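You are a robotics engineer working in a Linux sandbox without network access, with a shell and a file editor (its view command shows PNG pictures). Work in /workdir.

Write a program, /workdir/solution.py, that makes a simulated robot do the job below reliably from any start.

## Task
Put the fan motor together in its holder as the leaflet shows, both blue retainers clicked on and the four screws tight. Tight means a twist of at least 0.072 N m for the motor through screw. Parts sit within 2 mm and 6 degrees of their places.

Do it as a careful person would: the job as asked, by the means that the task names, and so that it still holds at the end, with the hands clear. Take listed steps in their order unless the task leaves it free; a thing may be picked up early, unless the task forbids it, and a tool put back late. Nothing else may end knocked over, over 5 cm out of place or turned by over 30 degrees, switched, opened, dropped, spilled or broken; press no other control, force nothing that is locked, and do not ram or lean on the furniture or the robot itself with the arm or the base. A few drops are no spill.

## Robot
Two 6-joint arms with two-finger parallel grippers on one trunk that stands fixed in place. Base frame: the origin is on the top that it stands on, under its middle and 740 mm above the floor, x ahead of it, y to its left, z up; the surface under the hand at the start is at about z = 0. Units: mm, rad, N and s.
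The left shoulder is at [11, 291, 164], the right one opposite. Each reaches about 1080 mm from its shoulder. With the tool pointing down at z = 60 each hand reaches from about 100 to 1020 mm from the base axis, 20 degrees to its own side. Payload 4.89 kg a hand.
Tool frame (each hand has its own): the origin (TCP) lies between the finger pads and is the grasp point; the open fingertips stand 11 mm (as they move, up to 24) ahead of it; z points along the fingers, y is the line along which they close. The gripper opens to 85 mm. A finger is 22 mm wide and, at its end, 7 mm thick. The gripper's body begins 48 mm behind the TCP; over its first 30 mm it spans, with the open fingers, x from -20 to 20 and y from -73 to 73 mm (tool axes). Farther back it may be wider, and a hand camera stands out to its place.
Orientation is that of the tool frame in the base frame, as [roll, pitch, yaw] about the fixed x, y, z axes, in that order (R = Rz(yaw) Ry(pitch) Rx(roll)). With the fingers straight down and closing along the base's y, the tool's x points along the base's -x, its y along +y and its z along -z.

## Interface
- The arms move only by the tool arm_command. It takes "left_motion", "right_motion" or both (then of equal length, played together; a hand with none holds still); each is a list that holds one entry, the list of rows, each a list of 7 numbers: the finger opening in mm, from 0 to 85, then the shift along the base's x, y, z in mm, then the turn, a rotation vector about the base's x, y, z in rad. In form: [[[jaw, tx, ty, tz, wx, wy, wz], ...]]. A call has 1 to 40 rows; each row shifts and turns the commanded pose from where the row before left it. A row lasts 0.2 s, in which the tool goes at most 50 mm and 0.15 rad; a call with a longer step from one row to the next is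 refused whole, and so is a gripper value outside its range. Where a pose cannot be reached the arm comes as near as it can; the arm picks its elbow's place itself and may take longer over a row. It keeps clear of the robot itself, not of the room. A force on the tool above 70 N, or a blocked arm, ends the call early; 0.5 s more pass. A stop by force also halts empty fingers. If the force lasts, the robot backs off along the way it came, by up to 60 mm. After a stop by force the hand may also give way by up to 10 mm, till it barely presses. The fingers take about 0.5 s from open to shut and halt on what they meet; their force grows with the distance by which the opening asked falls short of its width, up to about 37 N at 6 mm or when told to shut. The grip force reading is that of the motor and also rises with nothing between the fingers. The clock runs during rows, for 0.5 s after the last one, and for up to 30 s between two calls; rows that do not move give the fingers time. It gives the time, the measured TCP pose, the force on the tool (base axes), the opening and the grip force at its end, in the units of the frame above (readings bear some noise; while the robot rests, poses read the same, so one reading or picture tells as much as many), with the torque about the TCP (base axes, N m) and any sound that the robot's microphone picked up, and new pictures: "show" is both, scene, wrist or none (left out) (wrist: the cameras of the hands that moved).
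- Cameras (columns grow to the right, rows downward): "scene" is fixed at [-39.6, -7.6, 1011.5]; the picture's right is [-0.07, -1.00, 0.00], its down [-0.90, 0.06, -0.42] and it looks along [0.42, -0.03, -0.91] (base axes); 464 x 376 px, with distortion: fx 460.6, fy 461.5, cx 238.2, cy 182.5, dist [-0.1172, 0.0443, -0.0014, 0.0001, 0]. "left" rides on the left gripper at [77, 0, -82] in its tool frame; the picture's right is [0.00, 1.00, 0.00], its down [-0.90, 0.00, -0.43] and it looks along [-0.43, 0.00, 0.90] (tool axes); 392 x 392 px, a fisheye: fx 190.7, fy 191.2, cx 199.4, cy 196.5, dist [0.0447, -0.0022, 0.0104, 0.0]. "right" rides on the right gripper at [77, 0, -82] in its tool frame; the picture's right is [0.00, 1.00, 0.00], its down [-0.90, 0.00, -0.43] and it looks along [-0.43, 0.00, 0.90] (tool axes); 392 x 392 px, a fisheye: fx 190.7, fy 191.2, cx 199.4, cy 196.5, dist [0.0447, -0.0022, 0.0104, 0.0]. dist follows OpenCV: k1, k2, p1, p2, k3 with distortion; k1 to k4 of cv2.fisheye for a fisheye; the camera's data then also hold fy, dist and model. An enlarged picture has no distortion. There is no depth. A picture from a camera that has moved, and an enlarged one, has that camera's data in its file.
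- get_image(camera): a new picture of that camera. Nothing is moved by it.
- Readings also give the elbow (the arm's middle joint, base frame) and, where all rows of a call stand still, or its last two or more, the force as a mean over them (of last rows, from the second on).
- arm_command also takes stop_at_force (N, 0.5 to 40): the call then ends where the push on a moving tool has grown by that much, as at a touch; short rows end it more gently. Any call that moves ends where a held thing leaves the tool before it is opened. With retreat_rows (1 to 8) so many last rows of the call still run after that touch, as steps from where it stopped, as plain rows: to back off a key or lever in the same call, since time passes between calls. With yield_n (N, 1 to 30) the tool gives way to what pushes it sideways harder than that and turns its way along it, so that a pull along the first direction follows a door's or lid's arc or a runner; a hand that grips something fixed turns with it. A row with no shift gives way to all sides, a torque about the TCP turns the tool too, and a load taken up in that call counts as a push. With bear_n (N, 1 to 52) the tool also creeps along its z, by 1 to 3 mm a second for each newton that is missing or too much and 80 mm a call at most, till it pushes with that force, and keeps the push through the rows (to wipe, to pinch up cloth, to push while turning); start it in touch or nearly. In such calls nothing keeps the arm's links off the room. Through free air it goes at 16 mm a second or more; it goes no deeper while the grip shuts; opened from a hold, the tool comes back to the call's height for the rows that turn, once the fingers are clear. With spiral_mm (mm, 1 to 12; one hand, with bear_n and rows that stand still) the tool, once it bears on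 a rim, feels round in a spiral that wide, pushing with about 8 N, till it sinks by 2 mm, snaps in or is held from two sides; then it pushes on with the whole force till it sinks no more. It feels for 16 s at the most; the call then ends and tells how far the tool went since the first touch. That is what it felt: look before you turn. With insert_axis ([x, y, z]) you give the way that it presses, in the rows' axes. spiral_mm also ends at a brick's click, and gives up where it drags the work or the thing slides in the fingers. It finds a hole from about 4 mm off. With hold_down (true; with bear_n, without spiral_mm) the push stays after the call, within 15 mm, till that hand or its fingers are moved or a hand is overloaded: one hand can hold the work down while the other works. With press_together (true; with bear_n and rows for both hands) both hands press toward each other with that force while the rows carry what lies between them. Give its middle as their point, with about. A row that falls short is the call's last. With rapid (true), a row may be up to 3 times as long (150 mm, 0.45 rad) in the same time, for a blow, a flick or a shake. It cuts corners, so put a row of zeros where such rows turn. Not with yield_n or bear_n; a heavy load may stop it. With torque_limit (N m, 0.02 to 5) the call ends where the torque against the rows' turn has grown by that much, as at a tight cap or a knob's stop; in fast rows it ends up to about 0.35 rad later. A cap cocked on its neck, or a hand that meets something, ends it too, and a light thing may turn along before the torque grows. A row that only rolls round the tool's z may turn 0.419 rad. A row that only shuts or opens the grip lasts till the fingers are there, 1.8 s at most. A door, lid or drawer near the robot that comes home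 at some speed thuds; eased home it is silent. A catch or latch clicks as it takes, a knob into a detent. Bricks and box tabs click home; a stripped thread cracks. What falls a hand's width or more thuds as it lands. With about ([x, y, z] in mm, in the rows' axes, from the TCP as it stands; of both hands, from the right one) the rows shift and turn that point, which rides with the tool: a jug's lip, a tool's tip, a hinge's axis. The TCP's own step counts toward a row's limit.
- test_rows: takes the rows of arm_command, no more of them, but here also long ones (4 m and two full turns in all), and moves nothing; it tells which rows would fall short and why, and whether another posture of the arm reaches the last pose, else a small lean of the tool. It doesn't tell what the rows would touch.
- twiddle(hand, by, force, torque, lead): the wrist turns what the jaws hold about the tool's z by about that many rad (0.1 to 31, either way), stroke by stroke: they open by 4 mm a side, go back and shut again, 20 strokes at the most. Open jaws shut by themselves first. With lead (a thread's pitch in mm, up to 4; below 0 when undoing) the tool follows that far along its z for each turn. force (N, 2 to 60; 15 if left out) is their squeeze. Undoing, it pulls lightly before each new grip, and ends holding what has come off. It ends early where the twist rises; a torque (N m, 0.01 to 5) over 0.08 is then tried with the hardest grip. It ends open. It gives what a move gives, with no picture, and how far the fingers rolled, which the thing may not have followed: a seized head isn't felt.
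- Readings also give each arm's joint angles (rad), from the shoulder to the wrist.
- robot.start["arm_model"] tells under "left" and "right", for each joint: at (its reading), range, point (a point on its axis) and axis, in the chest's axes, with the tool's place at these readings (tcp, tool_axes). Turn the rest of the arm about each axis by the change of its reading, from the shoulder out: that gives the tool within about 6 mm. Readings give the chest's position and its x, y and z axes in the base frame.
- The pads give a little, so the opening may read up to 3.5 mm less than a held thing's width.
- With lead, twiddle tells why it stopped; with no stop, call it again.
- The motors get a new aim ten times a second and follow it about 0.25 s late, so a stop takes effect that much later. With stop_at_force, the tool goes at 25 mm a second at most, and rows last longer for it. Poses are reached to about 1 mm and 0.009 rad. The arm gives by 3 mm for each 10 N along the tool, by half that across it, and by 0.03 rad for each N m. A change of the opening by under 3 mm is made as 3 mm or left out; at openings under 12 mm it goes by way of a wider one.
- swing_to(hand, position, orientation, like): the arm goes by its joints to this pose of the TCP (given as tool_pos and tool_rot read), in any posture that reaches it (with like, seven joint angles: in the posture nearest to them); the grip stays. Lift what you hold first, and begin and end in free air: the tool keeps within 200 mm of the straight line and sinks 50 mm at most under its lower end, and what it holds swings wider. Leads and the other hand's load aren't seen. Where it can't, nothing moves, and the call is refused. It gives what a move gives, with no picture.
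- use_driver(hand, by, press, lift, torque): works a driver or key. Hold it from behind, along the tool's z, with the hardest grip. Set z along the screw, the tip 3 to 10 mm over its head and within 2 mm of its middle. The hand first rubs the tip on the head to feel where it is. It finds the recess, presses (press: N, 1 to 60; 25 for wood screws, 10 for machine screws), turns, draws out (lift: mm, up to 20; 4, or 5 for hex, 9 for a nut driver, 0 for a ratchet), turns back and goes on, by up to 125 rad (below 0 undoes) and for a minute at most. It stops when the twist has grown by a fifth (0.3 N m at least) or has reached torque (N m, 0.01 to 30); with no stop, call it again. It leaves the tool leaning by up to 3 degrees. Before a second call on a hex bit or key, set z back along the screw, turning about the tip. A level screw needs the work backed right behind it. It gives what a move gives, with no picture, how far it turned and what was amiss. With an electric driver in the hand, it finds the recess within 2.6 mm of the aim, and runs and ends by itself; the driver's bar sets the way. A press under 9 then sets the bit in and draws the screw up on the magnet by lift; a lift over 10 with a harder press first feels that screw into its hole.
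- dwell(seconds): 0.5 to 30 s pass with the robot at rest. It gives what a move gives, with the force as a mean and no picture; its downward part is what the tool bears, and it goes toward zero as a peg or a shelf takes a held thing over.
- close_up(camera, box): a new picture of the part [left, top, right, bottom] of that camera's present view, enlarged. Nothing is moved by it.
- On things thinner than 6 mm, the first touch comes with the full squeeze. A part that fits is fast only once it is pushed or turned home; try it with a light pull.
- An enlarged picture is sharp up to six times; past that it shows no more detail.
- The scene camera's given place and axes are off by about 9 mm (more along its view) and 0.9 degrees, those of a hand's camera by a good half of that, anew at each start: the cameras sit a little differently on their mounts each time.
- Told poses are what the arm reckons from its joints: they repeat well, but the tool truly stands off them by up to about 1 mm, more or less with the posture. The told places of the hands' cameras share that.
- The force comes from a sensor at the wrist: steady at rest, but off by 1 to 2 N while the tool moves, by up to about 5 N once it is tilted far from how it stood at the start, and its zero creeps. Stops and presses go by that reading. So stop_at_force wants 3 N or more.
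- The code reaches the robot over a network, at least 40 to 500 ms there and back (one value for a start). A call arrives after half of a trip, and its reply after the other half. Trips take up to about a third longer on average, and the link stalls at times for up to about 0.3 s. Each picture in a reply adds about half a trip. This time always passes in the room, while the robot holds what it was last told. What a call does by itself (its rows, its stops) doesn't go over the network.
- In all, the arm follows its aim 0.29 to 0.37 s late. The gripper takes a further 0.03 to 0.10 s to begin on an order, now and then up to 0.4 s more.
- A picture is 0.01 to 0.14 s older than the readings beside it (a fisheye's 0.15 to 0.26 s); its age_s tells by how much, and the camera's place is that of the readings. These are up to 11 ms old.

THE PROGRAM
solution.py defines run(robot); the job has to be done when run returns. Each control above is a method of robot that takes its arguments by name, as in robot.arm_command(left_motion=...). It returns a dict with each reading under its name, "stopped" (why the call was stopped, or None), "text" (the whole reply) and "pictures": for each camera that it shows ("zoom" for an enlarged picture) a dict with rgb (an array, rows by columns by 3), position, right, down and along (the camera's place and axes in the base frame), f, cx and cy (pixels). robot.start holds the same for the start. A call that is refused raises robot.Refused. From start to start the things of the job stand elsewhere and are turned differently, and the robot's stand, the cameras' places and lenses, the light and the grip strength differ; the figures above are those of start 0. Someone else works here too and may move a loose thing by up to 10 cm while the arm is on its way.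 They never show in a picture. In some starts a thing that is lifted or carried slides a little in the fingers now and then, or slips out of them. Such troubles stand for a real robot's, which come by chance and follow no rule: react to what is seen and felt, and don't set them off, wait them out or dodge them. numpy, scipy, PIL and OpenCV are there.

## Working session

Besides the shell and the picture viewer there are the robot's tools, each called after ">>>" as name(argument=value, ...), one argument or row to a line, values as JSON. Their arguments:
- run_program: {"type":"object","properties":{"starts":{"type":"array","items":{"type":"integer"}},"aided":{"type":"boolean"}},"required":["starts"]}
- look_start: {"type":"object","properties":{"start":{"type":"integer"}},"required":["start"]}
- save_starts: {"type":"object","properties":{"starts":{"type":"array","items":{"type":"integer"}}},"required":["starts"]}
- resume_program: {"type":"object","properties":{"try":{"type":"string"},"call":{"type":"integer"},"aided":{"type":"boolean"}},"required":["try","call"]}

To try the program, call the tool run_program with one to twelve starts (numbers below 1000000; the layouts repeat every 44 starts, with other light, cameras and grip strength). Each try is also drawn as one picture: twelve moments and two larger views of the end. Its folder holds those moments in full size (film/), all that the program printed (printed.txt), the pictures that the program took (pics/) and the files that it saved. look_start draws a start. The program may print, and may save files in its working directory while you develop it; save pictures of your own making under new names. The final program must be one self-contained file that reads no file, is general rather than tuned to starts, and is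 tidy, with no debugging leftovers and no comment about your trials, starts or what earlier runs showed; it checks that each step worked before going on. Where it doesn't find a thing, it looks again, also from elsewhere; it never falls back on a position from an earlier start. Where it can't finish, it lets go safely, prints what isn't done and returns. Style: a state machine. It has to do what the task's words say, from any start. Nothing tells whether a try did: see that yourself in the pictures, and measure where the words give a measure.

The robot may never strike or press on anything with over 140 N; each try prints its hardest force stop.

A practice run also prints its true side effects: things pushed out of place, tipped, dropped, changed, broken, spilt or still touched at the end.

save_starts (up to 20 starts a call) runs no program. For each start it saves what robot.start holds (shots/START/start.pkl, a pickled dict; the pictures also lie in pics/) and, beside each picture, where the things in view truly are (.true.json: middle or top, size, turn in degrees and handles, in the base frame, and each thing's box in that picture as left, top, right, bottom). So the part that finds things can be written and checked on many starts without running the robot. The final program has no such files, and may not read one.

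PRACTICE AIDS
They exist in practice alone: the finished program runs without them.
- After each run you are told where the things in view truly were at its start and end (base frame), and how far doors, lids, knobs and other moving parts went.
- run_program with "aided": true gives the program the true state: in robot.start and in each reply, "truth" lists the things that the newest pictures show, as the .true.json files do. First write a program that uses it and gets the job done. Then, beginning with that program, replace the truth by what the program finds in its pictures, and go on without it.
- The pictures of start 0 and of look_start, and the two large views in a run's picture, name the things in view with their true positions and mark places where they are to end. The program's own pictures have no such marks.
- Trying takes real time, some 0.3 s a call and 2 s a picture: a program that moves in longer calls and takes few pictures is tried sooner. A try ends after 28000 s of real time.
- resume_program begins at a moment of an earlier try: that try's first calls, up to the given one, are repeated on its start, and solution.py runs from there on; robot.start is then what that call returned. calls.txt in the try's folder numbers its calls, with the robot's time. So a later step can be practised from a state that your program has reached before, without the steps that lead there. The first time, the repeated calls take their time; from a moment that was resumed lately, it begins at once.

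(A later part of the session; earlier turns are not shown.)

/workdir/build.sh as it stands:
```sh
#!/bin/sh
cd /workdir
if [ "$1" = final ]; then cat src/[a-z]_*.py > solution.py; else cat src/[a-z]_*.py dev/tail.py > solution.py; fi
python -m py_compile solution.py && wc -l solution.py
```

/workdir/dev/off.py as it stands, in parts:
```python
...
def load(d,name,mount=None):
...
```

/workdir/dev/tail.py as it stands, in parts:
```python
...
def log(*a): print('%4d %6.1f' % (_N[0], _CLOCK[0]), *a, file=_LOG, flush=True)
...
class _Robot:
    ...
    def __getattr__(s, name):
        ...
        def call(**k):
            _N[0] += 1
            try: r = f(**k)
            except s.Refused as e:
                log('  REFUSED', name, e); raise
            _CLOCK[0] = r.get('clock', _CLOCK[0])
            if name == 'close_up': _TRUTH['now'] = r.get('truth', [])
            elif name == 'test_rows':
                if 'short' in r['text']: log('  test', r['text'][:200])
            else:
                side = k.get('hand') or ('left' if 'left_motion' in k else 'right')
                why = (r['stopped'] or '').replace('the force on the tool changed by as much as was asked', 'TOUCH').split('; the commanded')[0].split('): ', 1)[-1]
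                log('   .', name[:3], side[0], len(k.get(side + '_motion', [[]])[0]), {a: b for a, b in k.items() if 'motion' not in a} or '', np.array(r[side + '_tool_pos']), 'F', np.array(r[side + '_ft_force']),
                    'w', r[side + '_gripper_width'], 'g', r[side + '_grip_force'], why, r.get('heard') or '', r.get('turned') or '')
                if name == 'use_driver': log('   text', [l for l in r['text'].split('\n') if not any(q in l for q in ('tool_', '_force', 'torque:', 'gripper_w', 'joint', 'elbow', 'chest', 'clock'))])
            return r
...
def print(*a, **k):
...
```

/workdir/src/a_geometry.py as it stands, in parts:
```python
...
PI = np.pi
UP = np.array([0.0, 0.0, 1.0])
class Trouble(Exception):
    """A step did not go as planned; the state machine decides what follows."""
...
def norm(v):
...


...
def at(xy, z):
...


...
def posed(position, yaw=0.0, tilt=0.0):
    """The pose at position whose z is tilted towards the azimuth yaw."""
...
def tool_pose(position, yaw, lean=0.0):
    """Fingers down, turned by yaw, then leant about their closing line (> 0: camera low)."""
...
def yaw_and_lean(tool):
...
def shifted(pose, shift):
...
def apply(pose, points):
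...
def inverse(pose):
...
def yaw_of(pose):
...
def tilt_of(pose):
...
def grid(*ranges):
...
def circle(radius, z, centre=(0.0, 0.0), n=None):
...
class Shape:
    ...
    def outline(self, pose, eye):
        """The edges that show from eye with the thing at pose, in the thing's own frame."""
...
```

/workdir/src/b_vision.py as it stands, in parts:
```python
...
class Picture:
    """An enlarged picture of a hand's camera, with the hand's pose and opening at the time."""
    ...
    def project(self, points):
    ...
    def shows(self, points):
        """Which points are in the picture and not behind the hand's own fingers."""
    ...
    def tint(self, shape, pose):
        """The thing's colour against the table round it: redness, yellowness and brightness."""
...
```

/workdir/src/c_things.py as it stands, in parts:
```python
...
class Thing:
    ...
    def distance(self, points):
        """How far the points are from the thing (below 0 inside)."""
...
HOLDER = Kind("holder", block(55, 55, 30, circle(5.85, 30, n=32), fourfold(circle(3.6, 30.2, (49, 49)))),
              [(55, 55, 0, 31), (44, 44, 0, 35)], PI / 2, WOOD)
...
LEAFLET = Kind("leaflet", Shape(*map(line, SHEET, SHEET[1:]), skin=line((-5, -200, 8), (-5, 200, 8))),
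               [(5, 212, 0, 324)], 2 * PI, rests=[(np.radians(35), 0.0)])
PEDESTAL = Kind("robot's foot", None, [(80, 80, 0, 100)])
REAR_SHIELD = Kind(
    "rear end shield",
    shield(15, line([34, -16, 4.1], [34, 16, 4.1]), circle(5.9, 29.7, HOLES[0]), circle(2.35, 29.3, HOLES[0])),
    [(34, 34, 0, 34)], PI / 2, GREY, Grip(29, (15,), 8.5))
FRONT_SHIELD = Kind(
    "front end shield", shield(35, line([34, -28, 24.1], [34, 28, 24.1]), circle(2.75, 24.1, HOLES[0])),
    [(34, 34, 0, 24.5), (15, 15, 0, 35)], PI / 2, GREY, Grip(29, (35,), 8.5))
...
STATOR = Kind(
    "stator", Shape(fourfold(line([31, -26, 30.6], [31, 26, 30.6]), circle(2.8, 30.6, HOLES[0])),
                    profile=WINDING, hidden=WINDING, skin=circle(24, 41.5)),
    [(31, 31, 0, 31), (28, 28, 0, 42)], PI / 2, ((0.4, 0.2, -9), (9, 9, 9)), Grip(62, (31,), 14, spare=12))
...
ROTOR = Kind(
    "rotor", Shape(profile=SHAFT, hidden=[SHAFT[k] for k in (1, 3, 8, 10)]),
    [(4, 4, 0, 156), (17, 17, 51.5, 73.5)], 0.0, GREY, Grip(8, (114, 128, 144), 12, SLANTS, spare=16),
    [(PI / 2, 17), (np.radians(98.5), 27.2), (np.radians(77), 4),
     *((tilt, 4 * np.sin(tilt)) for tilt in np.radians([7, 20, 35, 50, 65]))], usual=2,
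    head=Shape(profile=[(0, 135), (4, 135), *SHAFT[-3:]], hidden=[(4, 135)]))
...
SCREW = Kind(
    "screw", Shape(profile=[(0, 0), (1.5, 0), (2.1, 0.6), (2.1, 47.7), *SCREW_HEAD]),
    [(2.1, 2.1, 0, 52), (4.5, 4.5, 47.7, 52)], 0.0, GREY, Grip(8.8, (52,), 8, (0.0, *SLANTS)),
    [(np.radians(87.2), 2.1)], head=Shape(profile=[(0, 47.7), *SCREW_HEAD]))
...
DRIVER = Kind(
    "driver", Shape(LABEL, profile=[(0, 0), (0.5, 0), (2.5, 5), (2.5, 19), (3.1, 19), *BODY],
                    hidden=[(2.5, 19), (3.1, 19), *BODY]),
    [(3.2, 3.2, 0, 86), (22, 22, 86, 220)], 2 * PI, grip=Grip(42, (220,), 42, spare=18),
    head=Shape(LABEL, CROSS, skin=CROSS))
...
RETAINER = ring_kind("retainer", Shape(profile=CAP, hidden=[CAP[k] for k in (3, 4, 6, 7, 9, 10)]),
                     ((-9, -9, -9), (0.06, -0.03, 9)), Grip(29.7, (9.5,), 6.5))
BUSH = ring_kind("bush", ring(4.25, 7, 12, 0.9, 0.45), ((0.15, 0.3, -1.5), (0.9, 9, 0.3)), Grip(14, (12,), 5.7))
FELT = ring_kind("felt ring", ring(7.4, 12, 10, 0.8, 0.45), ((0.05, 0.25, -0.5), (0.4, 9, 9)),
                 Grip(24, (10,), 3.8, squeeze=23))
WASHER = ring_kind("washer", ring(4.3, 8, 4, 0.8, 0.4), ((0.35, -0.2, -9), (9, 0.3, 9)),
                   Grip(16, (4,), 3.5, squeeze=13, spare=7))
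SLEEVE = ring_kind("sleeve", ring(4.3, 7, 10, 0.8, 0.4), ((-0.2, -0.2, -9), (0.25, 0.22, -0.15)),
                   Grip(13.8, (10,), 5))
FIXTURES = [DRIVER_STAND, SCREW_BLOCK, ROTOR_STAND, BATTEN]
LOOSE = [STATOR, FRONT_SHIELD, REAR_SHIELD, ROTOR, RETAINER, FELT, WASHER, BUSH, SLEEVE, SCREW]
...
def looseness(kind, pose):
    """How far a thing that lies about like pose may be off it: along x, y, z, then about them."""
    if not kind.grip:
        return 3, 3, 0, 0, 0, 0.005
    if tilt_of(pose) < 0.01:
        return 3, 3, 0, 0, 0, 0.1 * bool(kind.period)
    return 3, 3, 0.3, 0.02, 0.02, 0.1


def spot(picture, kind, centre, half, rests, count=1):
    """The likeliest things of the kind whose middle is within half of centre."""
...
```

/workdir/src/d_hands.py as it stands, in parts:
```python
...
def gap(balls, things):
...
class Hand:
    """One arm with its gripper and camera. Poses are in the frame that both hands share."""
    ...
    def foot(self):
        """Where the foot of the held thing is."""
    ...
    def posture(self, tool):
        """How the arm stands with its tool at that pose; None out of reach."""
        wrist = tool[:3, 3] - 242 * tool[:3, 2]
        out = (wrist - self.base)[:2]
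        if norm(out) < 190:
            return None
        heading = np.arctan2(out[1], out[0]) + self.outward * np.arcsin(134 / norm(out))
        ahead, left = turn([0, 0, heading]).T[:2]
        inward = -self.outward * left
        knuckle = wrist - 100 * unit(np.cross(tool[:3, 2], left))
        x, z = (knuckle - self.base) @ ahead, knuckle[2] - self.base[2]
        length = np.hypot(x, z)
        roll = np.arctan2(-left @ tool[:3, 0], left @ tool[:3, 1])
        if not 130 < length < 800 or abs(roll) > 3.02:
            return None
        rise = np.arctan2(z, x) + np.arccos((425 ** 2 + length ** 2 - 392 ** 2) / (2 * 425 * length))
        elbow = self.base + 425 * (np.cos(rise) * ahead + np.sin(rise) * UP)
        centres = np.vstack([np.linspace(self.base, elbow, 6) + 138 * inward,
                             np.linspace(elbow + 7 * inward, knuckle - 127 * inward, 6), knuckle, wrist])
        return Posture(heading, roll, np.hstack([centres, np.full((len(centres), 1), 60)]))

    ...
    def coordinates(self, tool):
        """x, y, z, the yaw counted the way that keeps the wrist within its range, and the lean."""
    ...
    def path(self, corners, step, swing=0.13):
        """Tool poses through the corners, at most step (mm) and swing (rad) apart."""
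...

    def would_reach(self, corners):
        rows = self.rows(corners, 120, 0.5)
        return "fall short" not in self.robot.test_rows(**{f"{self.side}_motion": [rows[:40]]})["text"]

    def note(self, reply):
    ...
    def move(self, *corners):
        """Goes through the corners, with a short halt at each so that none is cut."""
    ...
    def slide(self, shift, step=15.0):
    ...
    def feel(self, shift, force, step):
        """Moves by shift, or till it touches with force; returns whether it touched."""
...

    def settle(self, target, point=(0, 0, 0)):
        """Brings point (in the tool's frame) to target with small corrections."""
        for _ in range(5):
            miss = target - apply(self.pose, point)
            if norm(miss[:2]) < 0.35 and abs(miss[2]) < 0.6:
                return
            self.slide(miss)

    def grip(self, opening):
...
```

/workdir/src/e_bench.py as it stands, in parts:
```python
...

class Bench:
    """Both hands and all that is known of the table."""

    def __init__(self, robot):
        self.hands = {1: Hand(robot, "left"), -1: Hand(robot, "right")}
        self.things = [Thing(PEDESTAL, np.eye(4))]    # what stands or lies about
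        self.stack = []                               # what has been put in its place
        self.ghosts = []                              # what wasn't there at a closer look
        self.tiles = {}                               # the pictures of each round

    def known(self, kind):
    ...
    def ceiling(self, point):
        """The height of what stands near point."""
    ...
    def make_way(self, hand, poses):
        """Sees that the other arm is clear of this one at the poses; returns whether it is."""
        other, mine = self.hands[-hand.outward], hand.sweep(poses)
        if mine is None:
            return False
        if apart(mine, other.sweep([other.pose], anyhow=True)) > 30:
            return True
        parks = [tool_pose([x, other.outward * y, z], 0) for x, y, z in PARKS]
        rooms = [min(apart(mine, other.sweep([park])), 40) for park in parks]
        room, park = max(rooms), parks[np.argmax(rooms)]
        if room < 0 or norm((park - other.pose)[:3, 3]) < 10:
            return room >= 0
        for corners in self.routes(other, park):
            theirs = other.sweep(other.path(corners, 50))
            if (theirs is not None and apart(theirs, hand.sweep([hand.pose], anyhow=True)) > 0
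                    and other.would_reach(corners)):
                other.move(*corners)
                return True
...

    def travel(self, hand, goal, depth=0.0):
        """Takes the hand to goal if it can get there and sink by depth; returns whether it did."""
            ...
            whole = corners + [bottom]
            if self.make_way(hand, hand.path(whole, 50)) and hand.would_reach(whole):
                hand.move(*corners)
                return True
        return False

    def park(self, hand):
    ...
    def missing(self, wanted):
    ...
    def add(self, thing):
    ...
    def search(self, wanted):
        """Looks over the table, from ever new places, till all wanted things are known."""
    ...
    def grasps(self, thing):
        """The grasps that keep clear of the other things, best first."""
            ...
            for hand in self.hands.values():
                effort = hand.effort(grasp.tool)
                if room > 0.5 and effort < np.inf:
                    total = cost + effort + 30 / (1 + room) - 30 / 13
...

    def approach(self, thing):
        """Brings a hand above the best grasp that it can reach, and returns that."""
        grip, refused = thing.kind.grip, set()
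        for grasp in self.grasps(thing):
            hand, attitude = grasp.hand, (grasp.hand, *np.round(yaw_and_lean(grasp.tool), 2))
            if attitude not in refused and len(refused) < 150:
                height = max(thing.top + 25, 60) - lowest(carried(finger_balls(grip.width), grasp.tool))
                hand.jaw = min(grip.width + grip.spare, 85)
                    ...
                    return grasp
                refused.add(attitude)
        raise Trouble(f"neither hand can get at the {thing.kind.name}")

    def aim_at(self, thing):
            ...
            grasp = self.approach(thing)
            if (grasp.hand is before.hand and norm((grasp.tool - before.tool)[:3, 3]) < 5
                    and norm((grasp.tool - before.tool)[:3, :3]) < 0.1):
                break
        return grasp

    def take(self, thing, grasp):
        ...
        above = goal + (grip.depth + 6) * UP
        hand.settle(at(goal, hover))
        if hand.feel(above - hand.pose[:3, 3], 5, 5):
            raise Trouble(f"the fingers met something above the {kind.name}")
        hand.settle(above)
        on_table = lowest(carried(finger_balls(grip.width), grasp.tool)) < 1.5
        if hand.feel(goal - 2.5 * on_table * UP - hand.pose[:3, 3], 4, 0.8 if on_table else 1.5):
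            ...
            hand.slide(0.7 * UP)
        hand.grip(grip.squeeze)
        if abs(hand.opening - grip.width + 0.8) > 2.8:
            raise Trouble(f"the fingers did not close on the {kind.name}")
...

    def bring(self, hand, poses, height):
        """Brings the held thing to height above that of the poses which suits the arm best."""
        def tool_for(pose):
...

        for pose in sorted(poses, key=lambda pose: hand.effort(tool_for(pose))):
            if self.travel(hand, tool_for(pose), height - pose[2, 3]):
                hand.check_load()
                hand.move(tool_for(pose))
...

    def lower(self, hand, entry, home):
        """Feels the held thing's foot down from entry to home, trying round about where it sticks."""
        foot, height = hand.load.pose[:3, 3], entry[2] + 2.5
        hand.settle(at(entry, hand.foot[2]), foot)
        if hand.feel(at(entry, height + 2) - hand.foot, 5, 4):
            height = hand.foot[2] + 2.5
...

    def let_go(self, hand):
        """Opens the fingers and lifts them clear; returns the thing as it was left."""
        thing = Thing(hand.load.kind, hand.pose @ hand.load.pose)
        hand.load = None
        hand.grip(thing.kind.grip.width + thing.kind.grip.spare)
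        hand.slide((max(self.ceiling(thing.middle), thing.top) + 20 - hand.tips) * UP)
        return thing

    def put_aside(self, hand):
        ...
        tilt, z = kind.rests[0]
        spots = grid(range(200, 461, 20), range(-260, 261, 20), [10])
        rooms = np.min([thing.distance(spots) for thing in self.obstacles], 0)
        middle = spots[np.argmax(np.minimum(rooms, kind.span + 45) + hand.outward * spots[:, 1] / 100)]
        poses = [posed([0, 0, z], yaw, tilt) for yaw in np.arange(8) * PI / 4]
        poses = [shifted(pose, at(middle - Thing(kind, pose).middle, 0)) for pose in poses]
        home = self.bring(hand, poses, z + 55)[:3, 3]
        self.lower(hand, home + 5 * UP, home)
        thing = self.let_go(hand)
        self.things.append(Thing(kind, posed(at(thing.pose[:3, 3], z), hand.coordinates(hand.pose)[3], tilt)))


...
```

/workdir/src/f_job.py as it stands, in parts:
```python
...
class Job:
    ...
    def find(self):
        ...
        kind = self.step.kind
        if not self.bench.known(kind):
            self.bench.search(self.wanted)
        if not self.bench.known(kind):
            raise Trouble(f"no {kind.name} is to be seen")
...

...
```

View /workdir/runs/021_start1/film.png

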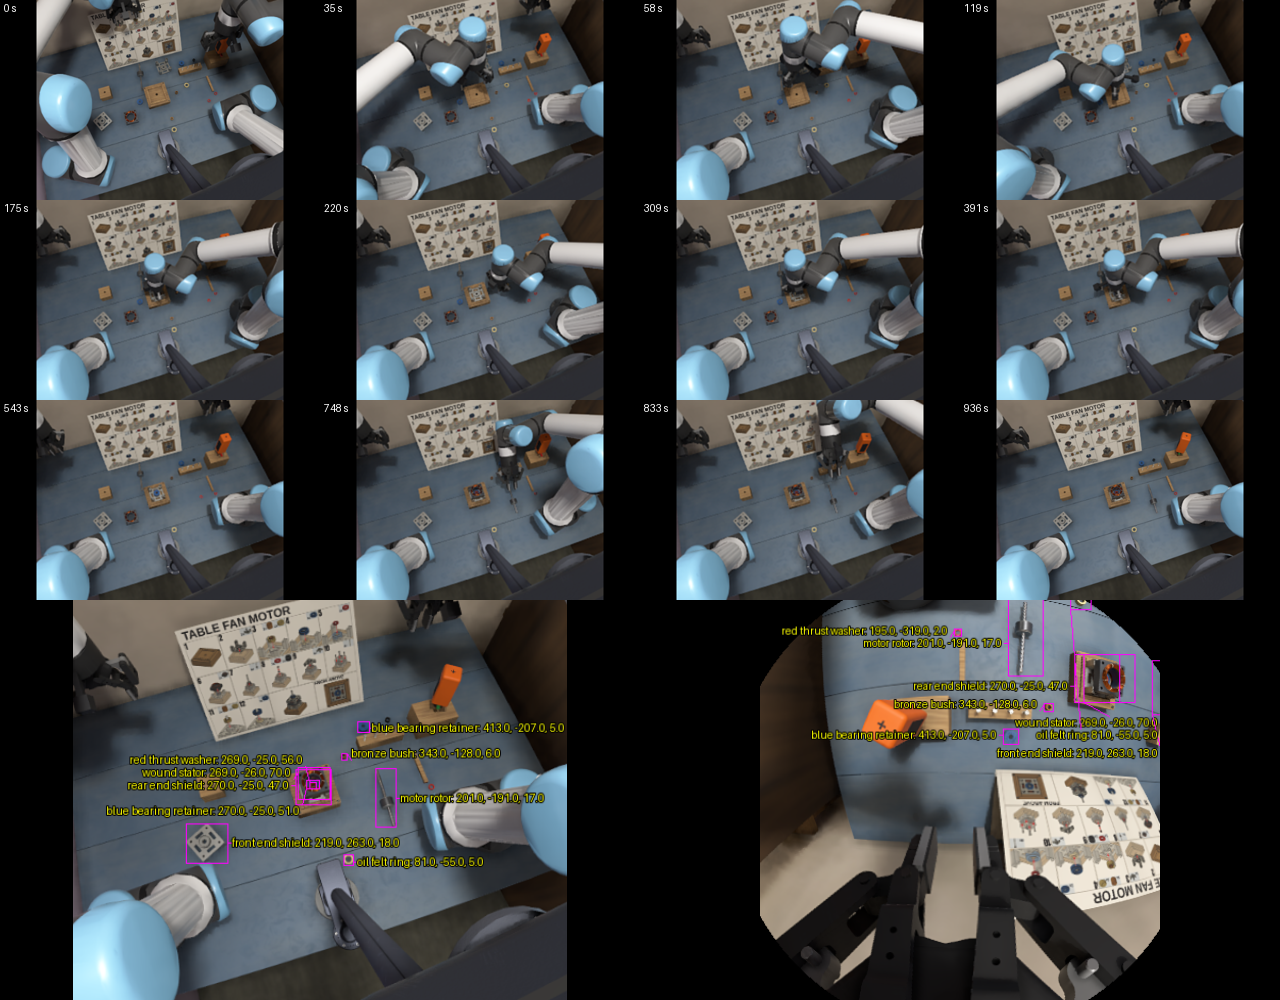

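```bash
cd /workdir; cat > dev/lab.py <<'E'
import glob,pickle,sys,time,os,json
for f in sorted(glob.glob('/workdir/src/[a-z]_*.py')):
    exec(compile(open(f).read(),f,'exec'))
np.set_printoptions(precision=2,suppress=True,linewidth=200)
KINDS={k.name:k for k in [HOLDER,LEAFLET,PEDESTAL,DRIVER,*FIXTURES,*LOOSE]}
NAME={'rear end shield':REAR_SHIELD,'wound stator':STATOR,'front end shield':FRONT_SHIELD,'motor rotor':ROTOR,'black spacer sleeve':SLEEVE,'oil felt ring':FELT,'bronze bush':BUSH,'red thrust washer':WASHER,'blue bearing retainer':RETAINER,'motor through screw':SCREW}
class FakeHand:
    def __init__(s,**k): s.__dict__.update(k)
_M={}
def meta(d):
    if d not in _M: _M[d]=pickle.load(open(f'/workdir/runs/{d}/meta.pkl','rb'))
    return _M[d]
def pic(d,m,final=True):
    """m: meta entry or call number"""
    M=meta(d)
    if not isinstance(m,dict): m=[q for q in M if q['n']==m][0]
    b=f"/workdir/runs/{d}/pics/{m['n']:03d}_zoom"
    data=json.load(open(b+'.json'));data['rgb']=cv2.imread(b+'.png')[...,::-1]
    c=[q for q in M if q['side']==m['side']][-1] if final else m
    p=Picture(data,FakeHand(told=m['told'],opening=m['opening'],mount=c['mount'],bias=c['bias'],shift=c['shift']));p.m=m
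    return p
def state(d,n):
    fs=sorted((int(f.split('_')[-1][:-4]),f) for f in glob.glob(f'/workdir/runs/{d}/state_*.pkl'))
    s=pickle.load(open([f for k,f in fs if k<=n][-1],'rb'))
    for k in ('things','stack'): s[k]=[Thing(KINDS[a],b) for a,b in s[k]]
    return s
def draw(v,shape=None,pose=None,k=2,im=None,col=(0,255,0)):
    if im is None: im=cv2.resize(np.uint8(v.rgb),None,fx=k,fy=k,interpolation=cv2.INTER_CUBIC)
    if shape is not None:
        P=apply(pose,shape.outline(pose,v.eye)[:,:3]);ok=v.shows(P)
        for u,o in zip(v.project(P),ok):
            if abs(u).max()<1e4: cv2.circle(im,(int(round((u[0]+.5)*k-.5)),int(round((u[1]+.5)*k-.5))),1 if k>1 else 0,col if o else (255,0,255),-1)
    return im
def sheet(ims,cols,out='/workdir/t.png'):
    h=max(i.shape[0] for i in ims);w=max(i.shape[1] for i in ims);rows=(len(ims)+cols-1)//cols
    o=np.zeros((h*rows,w*cols,3),np.uint8)
    for k,i in enumerate(ims): o[k//cols*h:k//cols*h+i.shape[0],k%cols*w:k%cols*w+i.shape[1]]=i
    cv2.imwrite(out,o[...,::-1])
def show(t):
    p=t.pose;a=p[:3,2];return '%s foot %s mid %s yaw %.1f tilt %.1f az %.0f sc %.2f'%(t.kind.name,p[:3,3],t.middle,np.degrees(yaw_of(p)),np.degrees(tilt_of(p)),np.degrees(np.arctan2(a[1],a[0])),t.score)
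E
cat > /tmp/a.py <<'E'
exec(open('/workdir/dev/lab.py').read())
ims=[]
for d in ('021_start0','021_start1'):
    p=pic(d,51)
    found=[t for cell in grid(range(470,721,60),range(-240,241,60)) for t in spot(p,LEAFLET,cell,30,LEAFLET.rests)]
    found.sort(key=lambda t:-t.score)
    for t in found[:4]: print(show(t))
    im=draw(p,k=1)
    for t,c in zip(found[:2],((0,255,0),(255,0,0))): draw(p,LEAFLET.shape,t.pose,1,im,c)
    ims.append(im)
sheet(ims,2)
E
OMP_NUM_THREADS=1 python /tmp/a.py
```

```text
Traceback (most recent call last):
  File "/tmp/a.py", line 4, in <module>
    p=pic(d,51)
  File "<string>", line 18, in pic
FileNotFoundError: [Errno 2] No such file or directory: '/workdir/runs/021_start0/pics/051_zoom.json'
```

View /workdir/t.png

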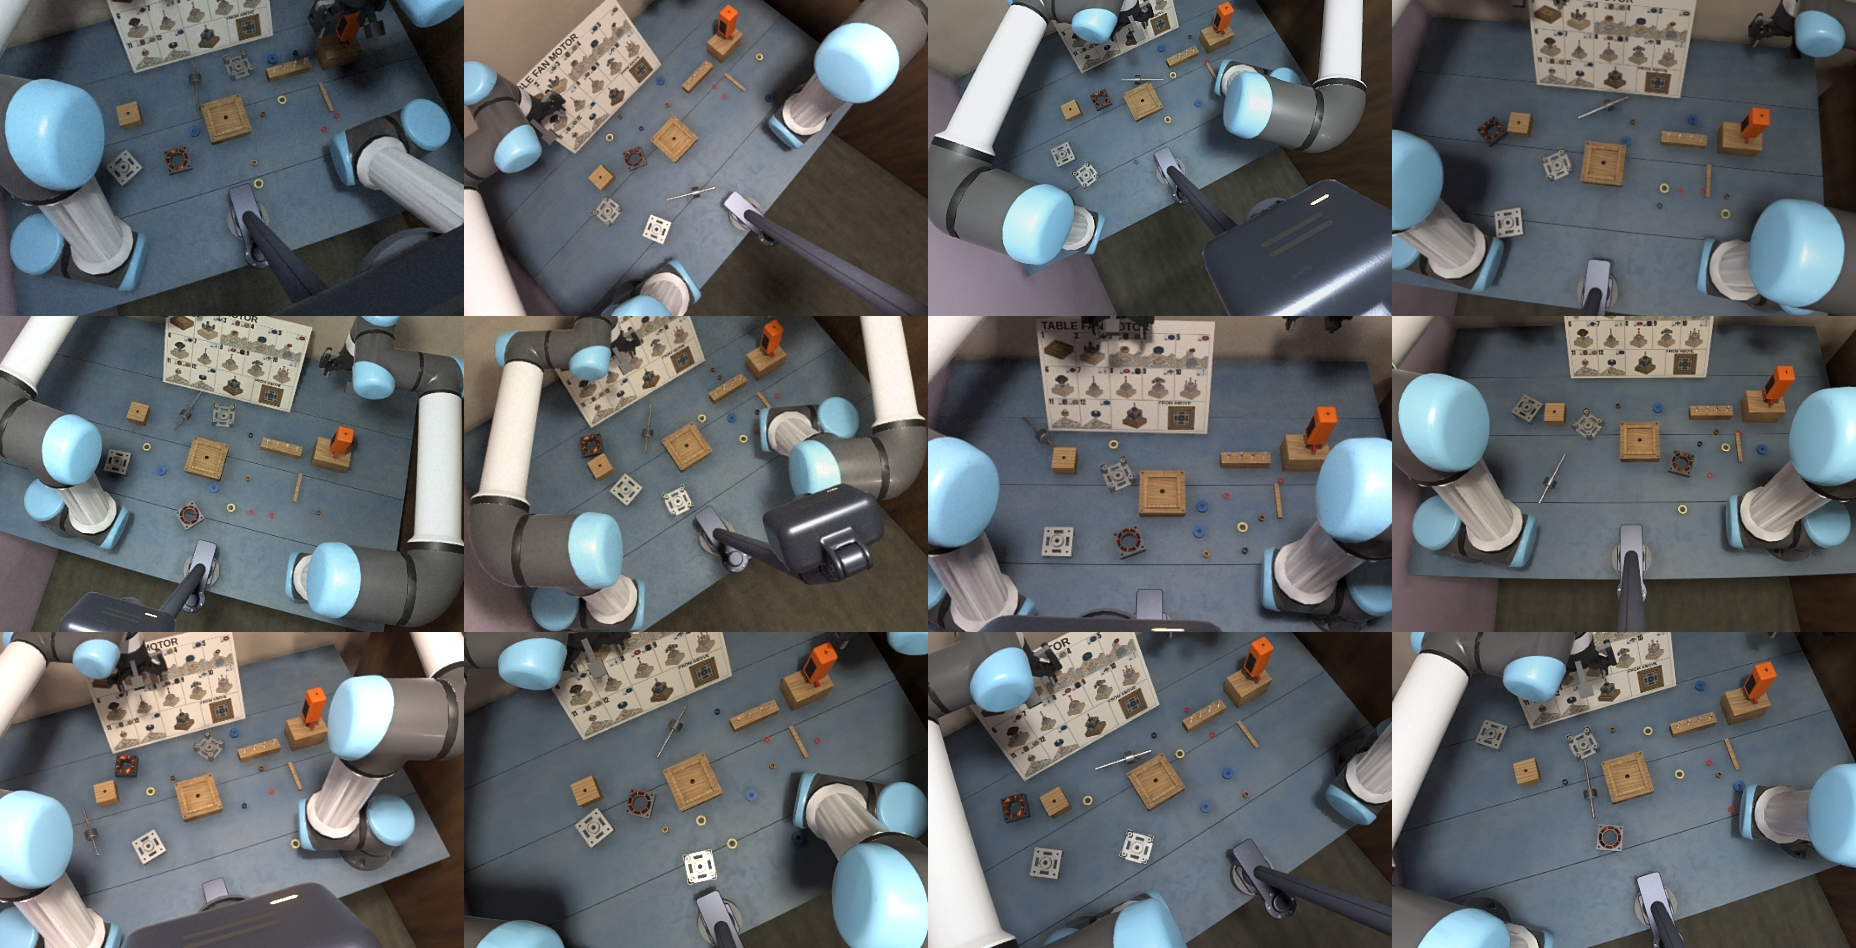

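```bash
cd /workdir; ls runs/021_start1/pics | grep png | wc -l;  ls runs/021_start1/pics | grep png | sed -n '1,40p' | tr '\n' ' '; python - <<'E'
import pickle
M=pickle.load(open('/workdir/runs/021_start1/meta.pkl','rb')); print(len(M),[m['n'] for m in M][:37])
E
```

```text
90
000_left.png 000_right.png 000_scene.png 003_zoom.png 004_zoom.png 005_zoom.png 007_zoom.png 008_zoom.png 009_zoom.png 012_zoom.png 013_zoom.png 014_zoom.png 015_zoom.png 017_zoom.png 018_zoom.png 021_zoom.png 023_zoom.png 024_zoom.png 025_zoom.png 026_zoom.png 027_zoom.png 034_zoom.png 038_zoom.png 042_zoom.png 049_zoom.png 053_zoom.png 057_zoom.png 063_zoom.png 068_zoom.png 072_zoom.png 076_zoom.png 082_zoom.png 086_zoom.png 089_zoom.png 093_zoom.png 101_zoom.png 104_zoom.png 119_zoom.png 123_zoom.png 126_zoom.png 87 [3, 4, 5, 6, 7, 8, 11, 12, 13, 14, 15, 16, 19, 20, 21, 22, 23, 24, 29, 32, 35, 40, 43, 46, 51, 54, 57, 60, 65, 68, 71, 74, 81, 84, 97, 100, 103]
```

```bash
cd /workdir; python - <<'E'
p='dev/lab.py'; s=open(p).read()
s=s.replace('''    b=f"/workdir/runs/{d}/pics/{m['n']:03d}_zoom"
''','''    fs=sorted(glob.glob(f'/workdir/runs/{d}/pics/*_zoom.json'),key=lambda f:int(os.path.basename(f).split('_')[0]))
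    b=fs[len(fs)-len(M)+[q['n'] for q in M].index(m['n'])][:-5]
''')
open(p,'w').write(s)
E
rm t.png; OMP_NUM_THREADS=1 python /tmp/a.py
```

```text
leaflet foot [347.99 239.95   0.  ] mid [440.91 240.02 132.7 ] yaw 0.0 tilt 35.0 az 0 sc 0.72
leaflet foot [527.97 -38.1    0.  ] mid [620.88 -38.15 132.7 ] yaw -0.0 tilt 35.0 az -0 sc 0.70
leaflet foot [529.2 -39.4   0. ] mid [622.11 -39.34 132.7 ] yaw 0.0 tilt 35.0 az 0 sc 0.66
leaflet foot [ 351.68 -270.77    0.  ] mid [ 444.6  -270.71  132.7 ] yaw 0.0 tilt 35.0 az 0 sc 0.59
leaflet foot [485.62 -26.36   0.  ] mid [578.54 -26.44 132.7 ] yaw -0.1 tilt 35.0 az -0 sc 0.86
leaflet foot [485.71 -27.77   0.  ] mid [578.63 -27.85 132.7 ] yaw -0.1 tilt 35.0 az -0 sc 0.82
leaflet foot [492.83 221.25   0.  ] mid [585.75 221.32 132.7 ] yaw 0.0 tilt 35.0 az 0 sc 0.63
leaflet foot [485.94  76.91   0.  ] mid [578.86  76.85 132.7 ] yaw -0.0 tilt 35.0 az -0 sc 0.57
```

View /workdir/t.png

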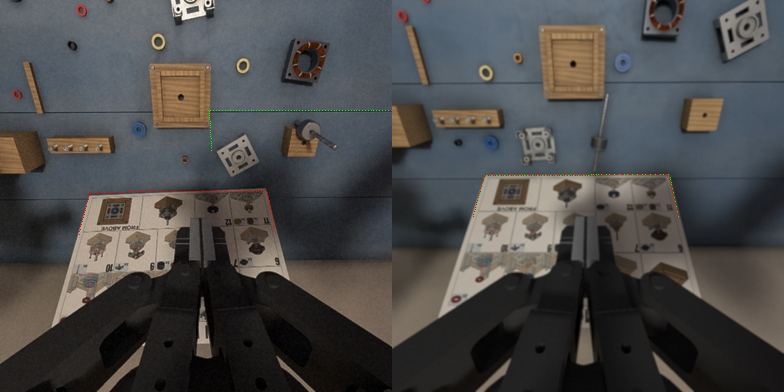

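```bash
cd /workdir; cat > /tmp/a.py <<'E'
exec(open('/workdir/dev/lab.py').read())
for d in ('021_start0','021_start1'):
    p=pic(d,51)
    found=[t for cell in grid(range(470,721,60),range(-240,241,60)) for t in spot(p,LEAFLET,cell,30,LEAFLET.rests)]
    found.sort(key=lambda t:-t.score)
    for t in found[:5]: print(show(t),p.tint(LEAFLET.shape,t.pose))
class R: start=pickle.load(open('/workdir/shots/1/start.pkl','rb'))
h=Hand(R,'right');s=state('021_start1',560)
L=h.posture(tool_pose([244.2,-187,54.6],np.radians(-3.3),-PI/4)).links
print([(t.kind.name,round(gap(L,[t]))) for t in s['things'] if gap(L,[t])<80]);print(L[-4:])
E
OMP_NUM_THREADS=1 python /tmp/a.py
```

```text
leaflet foot [347.99 239.95   0.  ] mid [440.91 240.02 132.7 ] yaw 0.0 tilt 35.0 az 0 sc 0.72 [-0.02 -0.01  0.09]
leaflet foot [527.97 -38.1    0.  ] mid [620.88 -38.15 132.7 ] yaw -0.0 tilt 35.0 az -0 sc 0.70 [ 0.15  0.14 -0.13]
leaflet foot [529.2 -39.4   0. ] mid [622.11 -39.34 132.7 ] yaw 0.0 tilt 35.0 az 0 sc 0.66 [ 0.16  0.15 -0.01]
leaflet foot [ 351.68 -270.77    0.  ] mid [ 444.6  -270.71  132.7 ] yaw 0.0 tilt 35.0 az 0 sc 0.59 [-0.    0.    0.02]
leaflet foot [ 351.66 -179.33    0.  ] mid [ 444.58 -179.3   132.7 ] yaw 0.0 tilt 35.0 az 0 sc 0.59 [0.01 0.01 0.13]
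leaflet foot [485.62 -26.36   0.  ] mid [578.54 -26.44 132.7 ] yaw -0.1 tilt 35.0 az -0 sc 0.86 [0.14 0.15 0.39]
leaflet foot [485.71 -27.77   0.  ] mid [578.63 -27.85 132.7 ] yaw -0.1 tilt 35.0 az -0 sc 0.82 [0.14 0.15 0.39]
leaflet foot [492.83 221.25   0.  ] mid [585.75 221.32 132.7 ] yaw 0.0 tilt 35.0 az 0 sc 0.63 [ 0.   -0.01 -0.18]
leaflet foot [485.94  76.91   0.  ] mid [578.86  76.85 132.7 ] yaw -0.0 tilt 35.0 az -0 sc 0.57 [0.14 0.15 0.25]
leaflet foot [ 485.67 -117.15    0.  ] mid [ 578.59 -117.22  132.7 ] yaw -0.0 tilt 35.0 az -0 sc 0.57 [0.14 0.14 0.4 ]
[('driver', 14)]
[[ 323.22 -349.6   352.82   60.  ]
 [ 374.54 -337.24  294.86   60.  ]
 [ 344.8  -213.77  294.86   60.  ]
 [ 415.04 -196.85  225.72   60.  ]]
```

```bash
cd /workdir; cat > dev/ed.py <<'E'
def ed(name,*pairs):
    import glob
    p=glob.glob(f'/workdir/src/{name}*.py')[0] if len(name)==1 else name; s=open(p).read()
    for a,b in zip(pairs[::2],pairs[1::2]):
        assert s.count(a)==1,(name,s.count(a),a)
        s=s.replace(a,b)
    open(p,'w').write(s)
E
python - <<'E'
exec(open('/workdir/dev/ed.py').read())
ed('c','[(5, 212, 0, 324)], 2 * PI, rests=','[(5, 212, 0, 324)], 2 * PI, ((0.06, 0.06, -9), (9, 9, 9)), rests=',
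 'return 3, 3, 0, 0, 0, 0.005','return 3, 3, 0, 0, 0, 0.01')
ed('d','not 130 < length < 800','not 156 < length < 800',
'''    def would_reach(self, corners):
        rows = self.rows(corners, 120, 0.5)
        return "fall short" not in self.robot.test_rows(**{f"{self.side}_motion": [rows[:40]]})["text"]
''','''    def objection(self, corners):
        """Why the robot could not go through the corners; empty if it could."""
        text = self.robot.test_rows(**{f"{self.side}_motion": [self.rows(corners, 120, 0.5)[:40]]})["text"]
        return text if "fall short" in text else ""
''',
'''    def settle(self, target, point=(0, 0, 0)):''','''    def settle(self, target, point=(0, 0, 0), tolerance=0.45):''',
'''            if norm(miss[:2]) < 0.35 and abs(miss[2]) < 0.6:''','''            if norm(miss[:2]) < tolerance and abs(miss[2]) < 1:''')
ed('e','and other.would_reach(corners)):','and not other.objection(corners)):',
'''            if self.make_way(hand, hand.path(whole, 50)) and hand.would_reach(whole):
                hand.move(*corners)
                return True
        return False
''','''            objection = hand.objection(whole) if self.make_way(hand, hand.path(whole, 50)) else "the other arm"
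            if not objection:
                hand.move(*corners)
                return True
            if "no clear posture" in objection:
                break
        return False

    def effort(self, hand, tool):
        """The hand's effort at the pose, without bound where its links come close to something."""
        effort = hand.effort(tool)
        return effort if effort < np.inf and gap(hand.posture(tool).links, self.obstacles) > 28 else np.inf
''',
'''                effort = hand.effort(grasp.tool)
                if room > 0.5 and effort < np.inf:''','''                effort = self.effort(hand, grasp.tool) if room > 0.5 else np.inf
                if effort < np.inf:''',
'''        grip, refused = thing.kind.grip, set()
        for grasp in self.grasps(thing):
            hand, attitude = grasp.hand, (grasp.hand, *np.round(yaw_and_lean(grasp.tool), 2))
            if attitude not in refused and len(refused) < 150:
''','''        grip = thing.kind.grip
        for grasp in self.grasps(thing):
            hand = grasp.hand
            if not any(other.hand is hand and alike(other.tool, grasp.tool, 12) for other in self.refused):
''',
'''                refused.add(attitude)
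''','''                self.refused.append(grasp)
''',
'''            if (grasp.hand is before.hand and norm((grasp.tool - before.tool)[:3, 3]) < 5
                    and norm((grasp.tool - before.tool)[:3, :3]) < 0.1):
''','''            if grasp.hand is before.hand and alike(grasp.tool, before.tool, 5):
''',
'''        self.tiles = {}                               # the pictures of each round
''','''        self.refused = []                             # grasps that could not be made
        self.tiles = {}                               # the pictures of each round
''',
'''        hand.settle(at(goal, hover))
        if hand.feel(above - hand.pose[:3, 3], 5, 5):
            raise Trouble(f"the fingers met something above the {kind.name}")
        hand.settle(above)
''','''        self.refused.append(grasp)
        if hand.feel(above - hand.pose[:3, 3], 5, 5):
            raise Trouble(f"the fingers met something above the {kind.name}")
        hand.settle(above, tolerance=0.7)
''',
'''        hand.grip(grip.squeeze)
''','''        self.refused = []
        hand.grip(grip.squeeze)
''',
'''        for pose in sorted(poses, key=lambda pose: hand.effort(tool_for(pose))):
            if self.travel(hand, tool_for(pose), height - pose[2, 3]):
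''','''        efforts = [self.effort(hand, pose @ inverse(hand.load.pose)) for pose in poses]
        for pose in (poses[n] for n in np.argsort(efforts) if efforts[n] < np.inf):
            if self.travel(hand, tool_for(pose), height - pose[2, 3]):
''',
'''        hand.settle(at(entry, hand.foot[2]), foot)
''','''        hand.settle(at(entry, hand.foot[2]), foot, 1.0)
''',
'''        spots = grid(range(200, 461, 20), range(-260, 261, 20), [10])
        rooms = np.min([thing.distance(spots) for thing in self.obstacles], 0)
        middle = spots[np.argmax(np.minimum(rooms, kind.span + 45) + hand.outward * spots[:, 1] / 100)]
        poses = [posed([0, 0, z], yaw, tilt) for yaw in np.arange(8) * PI / 4]
        poses = [shifted(pose, at(middle - Thing(kind, pose).middle, 0)) for pose in poses]
        home = self.bring(hand, poses, z + 55)[:3, 3]
        self.lower(hand, home + 5 * UP, home)
        thing = self.let_go(hand)
        self.things.append(Thing(kind, posed(at(thing.pose[:3, 3], z), hand.coordinates(hand.pose)[3], tilt)))
''','''        spots = grid(range(160, 461, 20), range(-260, 261, 20), [0])
        spots = spots[[min(norm((spot - h.base)[:2]) for h in self.hands.values()) > 290 for spot in spots]]
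        lying = [posed([0, 0, z], yaw, tilt) for yaw in np.arange(8) * PI / 4]
        poses = [shifted(pose, at(spot - Thing(kind, pose).middle, 0)) for spot in spots for pose in lying]
        axes = np.array([apply(pose, np.linspace([0, 0, 0], kind.height * UP, 7)) for pose in poses])
        rooms = np.min([thing.distance(axes).min(1) for thing in self.obstacles], 0) - kind.radius
        costs = np.linalg.norm(axes[:, 3] - hand.foot, axis=1) / 50 - np.minimum(rooms, 50)
        handy = (poses[n] for n in np.argsort(costs)[:150] if rooms[n] > 10
                 and self.effort(hand, poses[n] @ inverse(hand.load.pose)) < 10
                 and any(grasp.direct for grasp in itertools.islice(self.grasps(Thing(kind, poses[n])), 1)))
        pose = self.bring(hand, list(itertools.islice(handy, 6)), z + 55)
        self.lower(hand, pose[:3, 3] + 5 * UP, pose[:3, 3])
        self.let_go(hand)
        self.things.append(Thing(kind, pose))
''',
'''        thing = Thing(hand.load.kind, hand.pose @ hand.load.pose)
        hand.load = None
        hand.grip(thing.kind.grip.width + thing.kind.grip.spare)
        hand.slide((max(self.ceiling(thing.middle), thing.top) + 20 - hand.tips) * UP)
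        return thing
''','''        thing = Thing(hand.load.kind, hand.pose @ hand.load.pose)
        hand.load = None
        hand.grip(thing.kind.grip.width + thing.kind.grip.spare)
        hand.slide((max(self.ceiling(thing.middle), thing.top) + 20 - hand.tips) * UP)
''','''lifts them clear; returns the thing as it was left."""''','''lifts them clear."""''',
'''class Bench:
''','''def alike(pose, other, distance):
    return norm((pose - other)[:3, 3]) < distance and norm((pose - other)[:3, :3]) < 0.1


class Bench:
''')
ed('f','''        if not self.bench.known(kind):
            self.bench.search(self.wanted)
''','''        if kind in self.bench.missing(self.wanted):
            self.bench.search(self.wanted)
''')
ed('dev/tail.py'.join(['/workdir/','']),"log('  test', r['text'][:200])","log('  test', r['text'][:5], r['text'].split('(')[1][:150])")
E
./build.sh
```

```text
1461 solution.py
```

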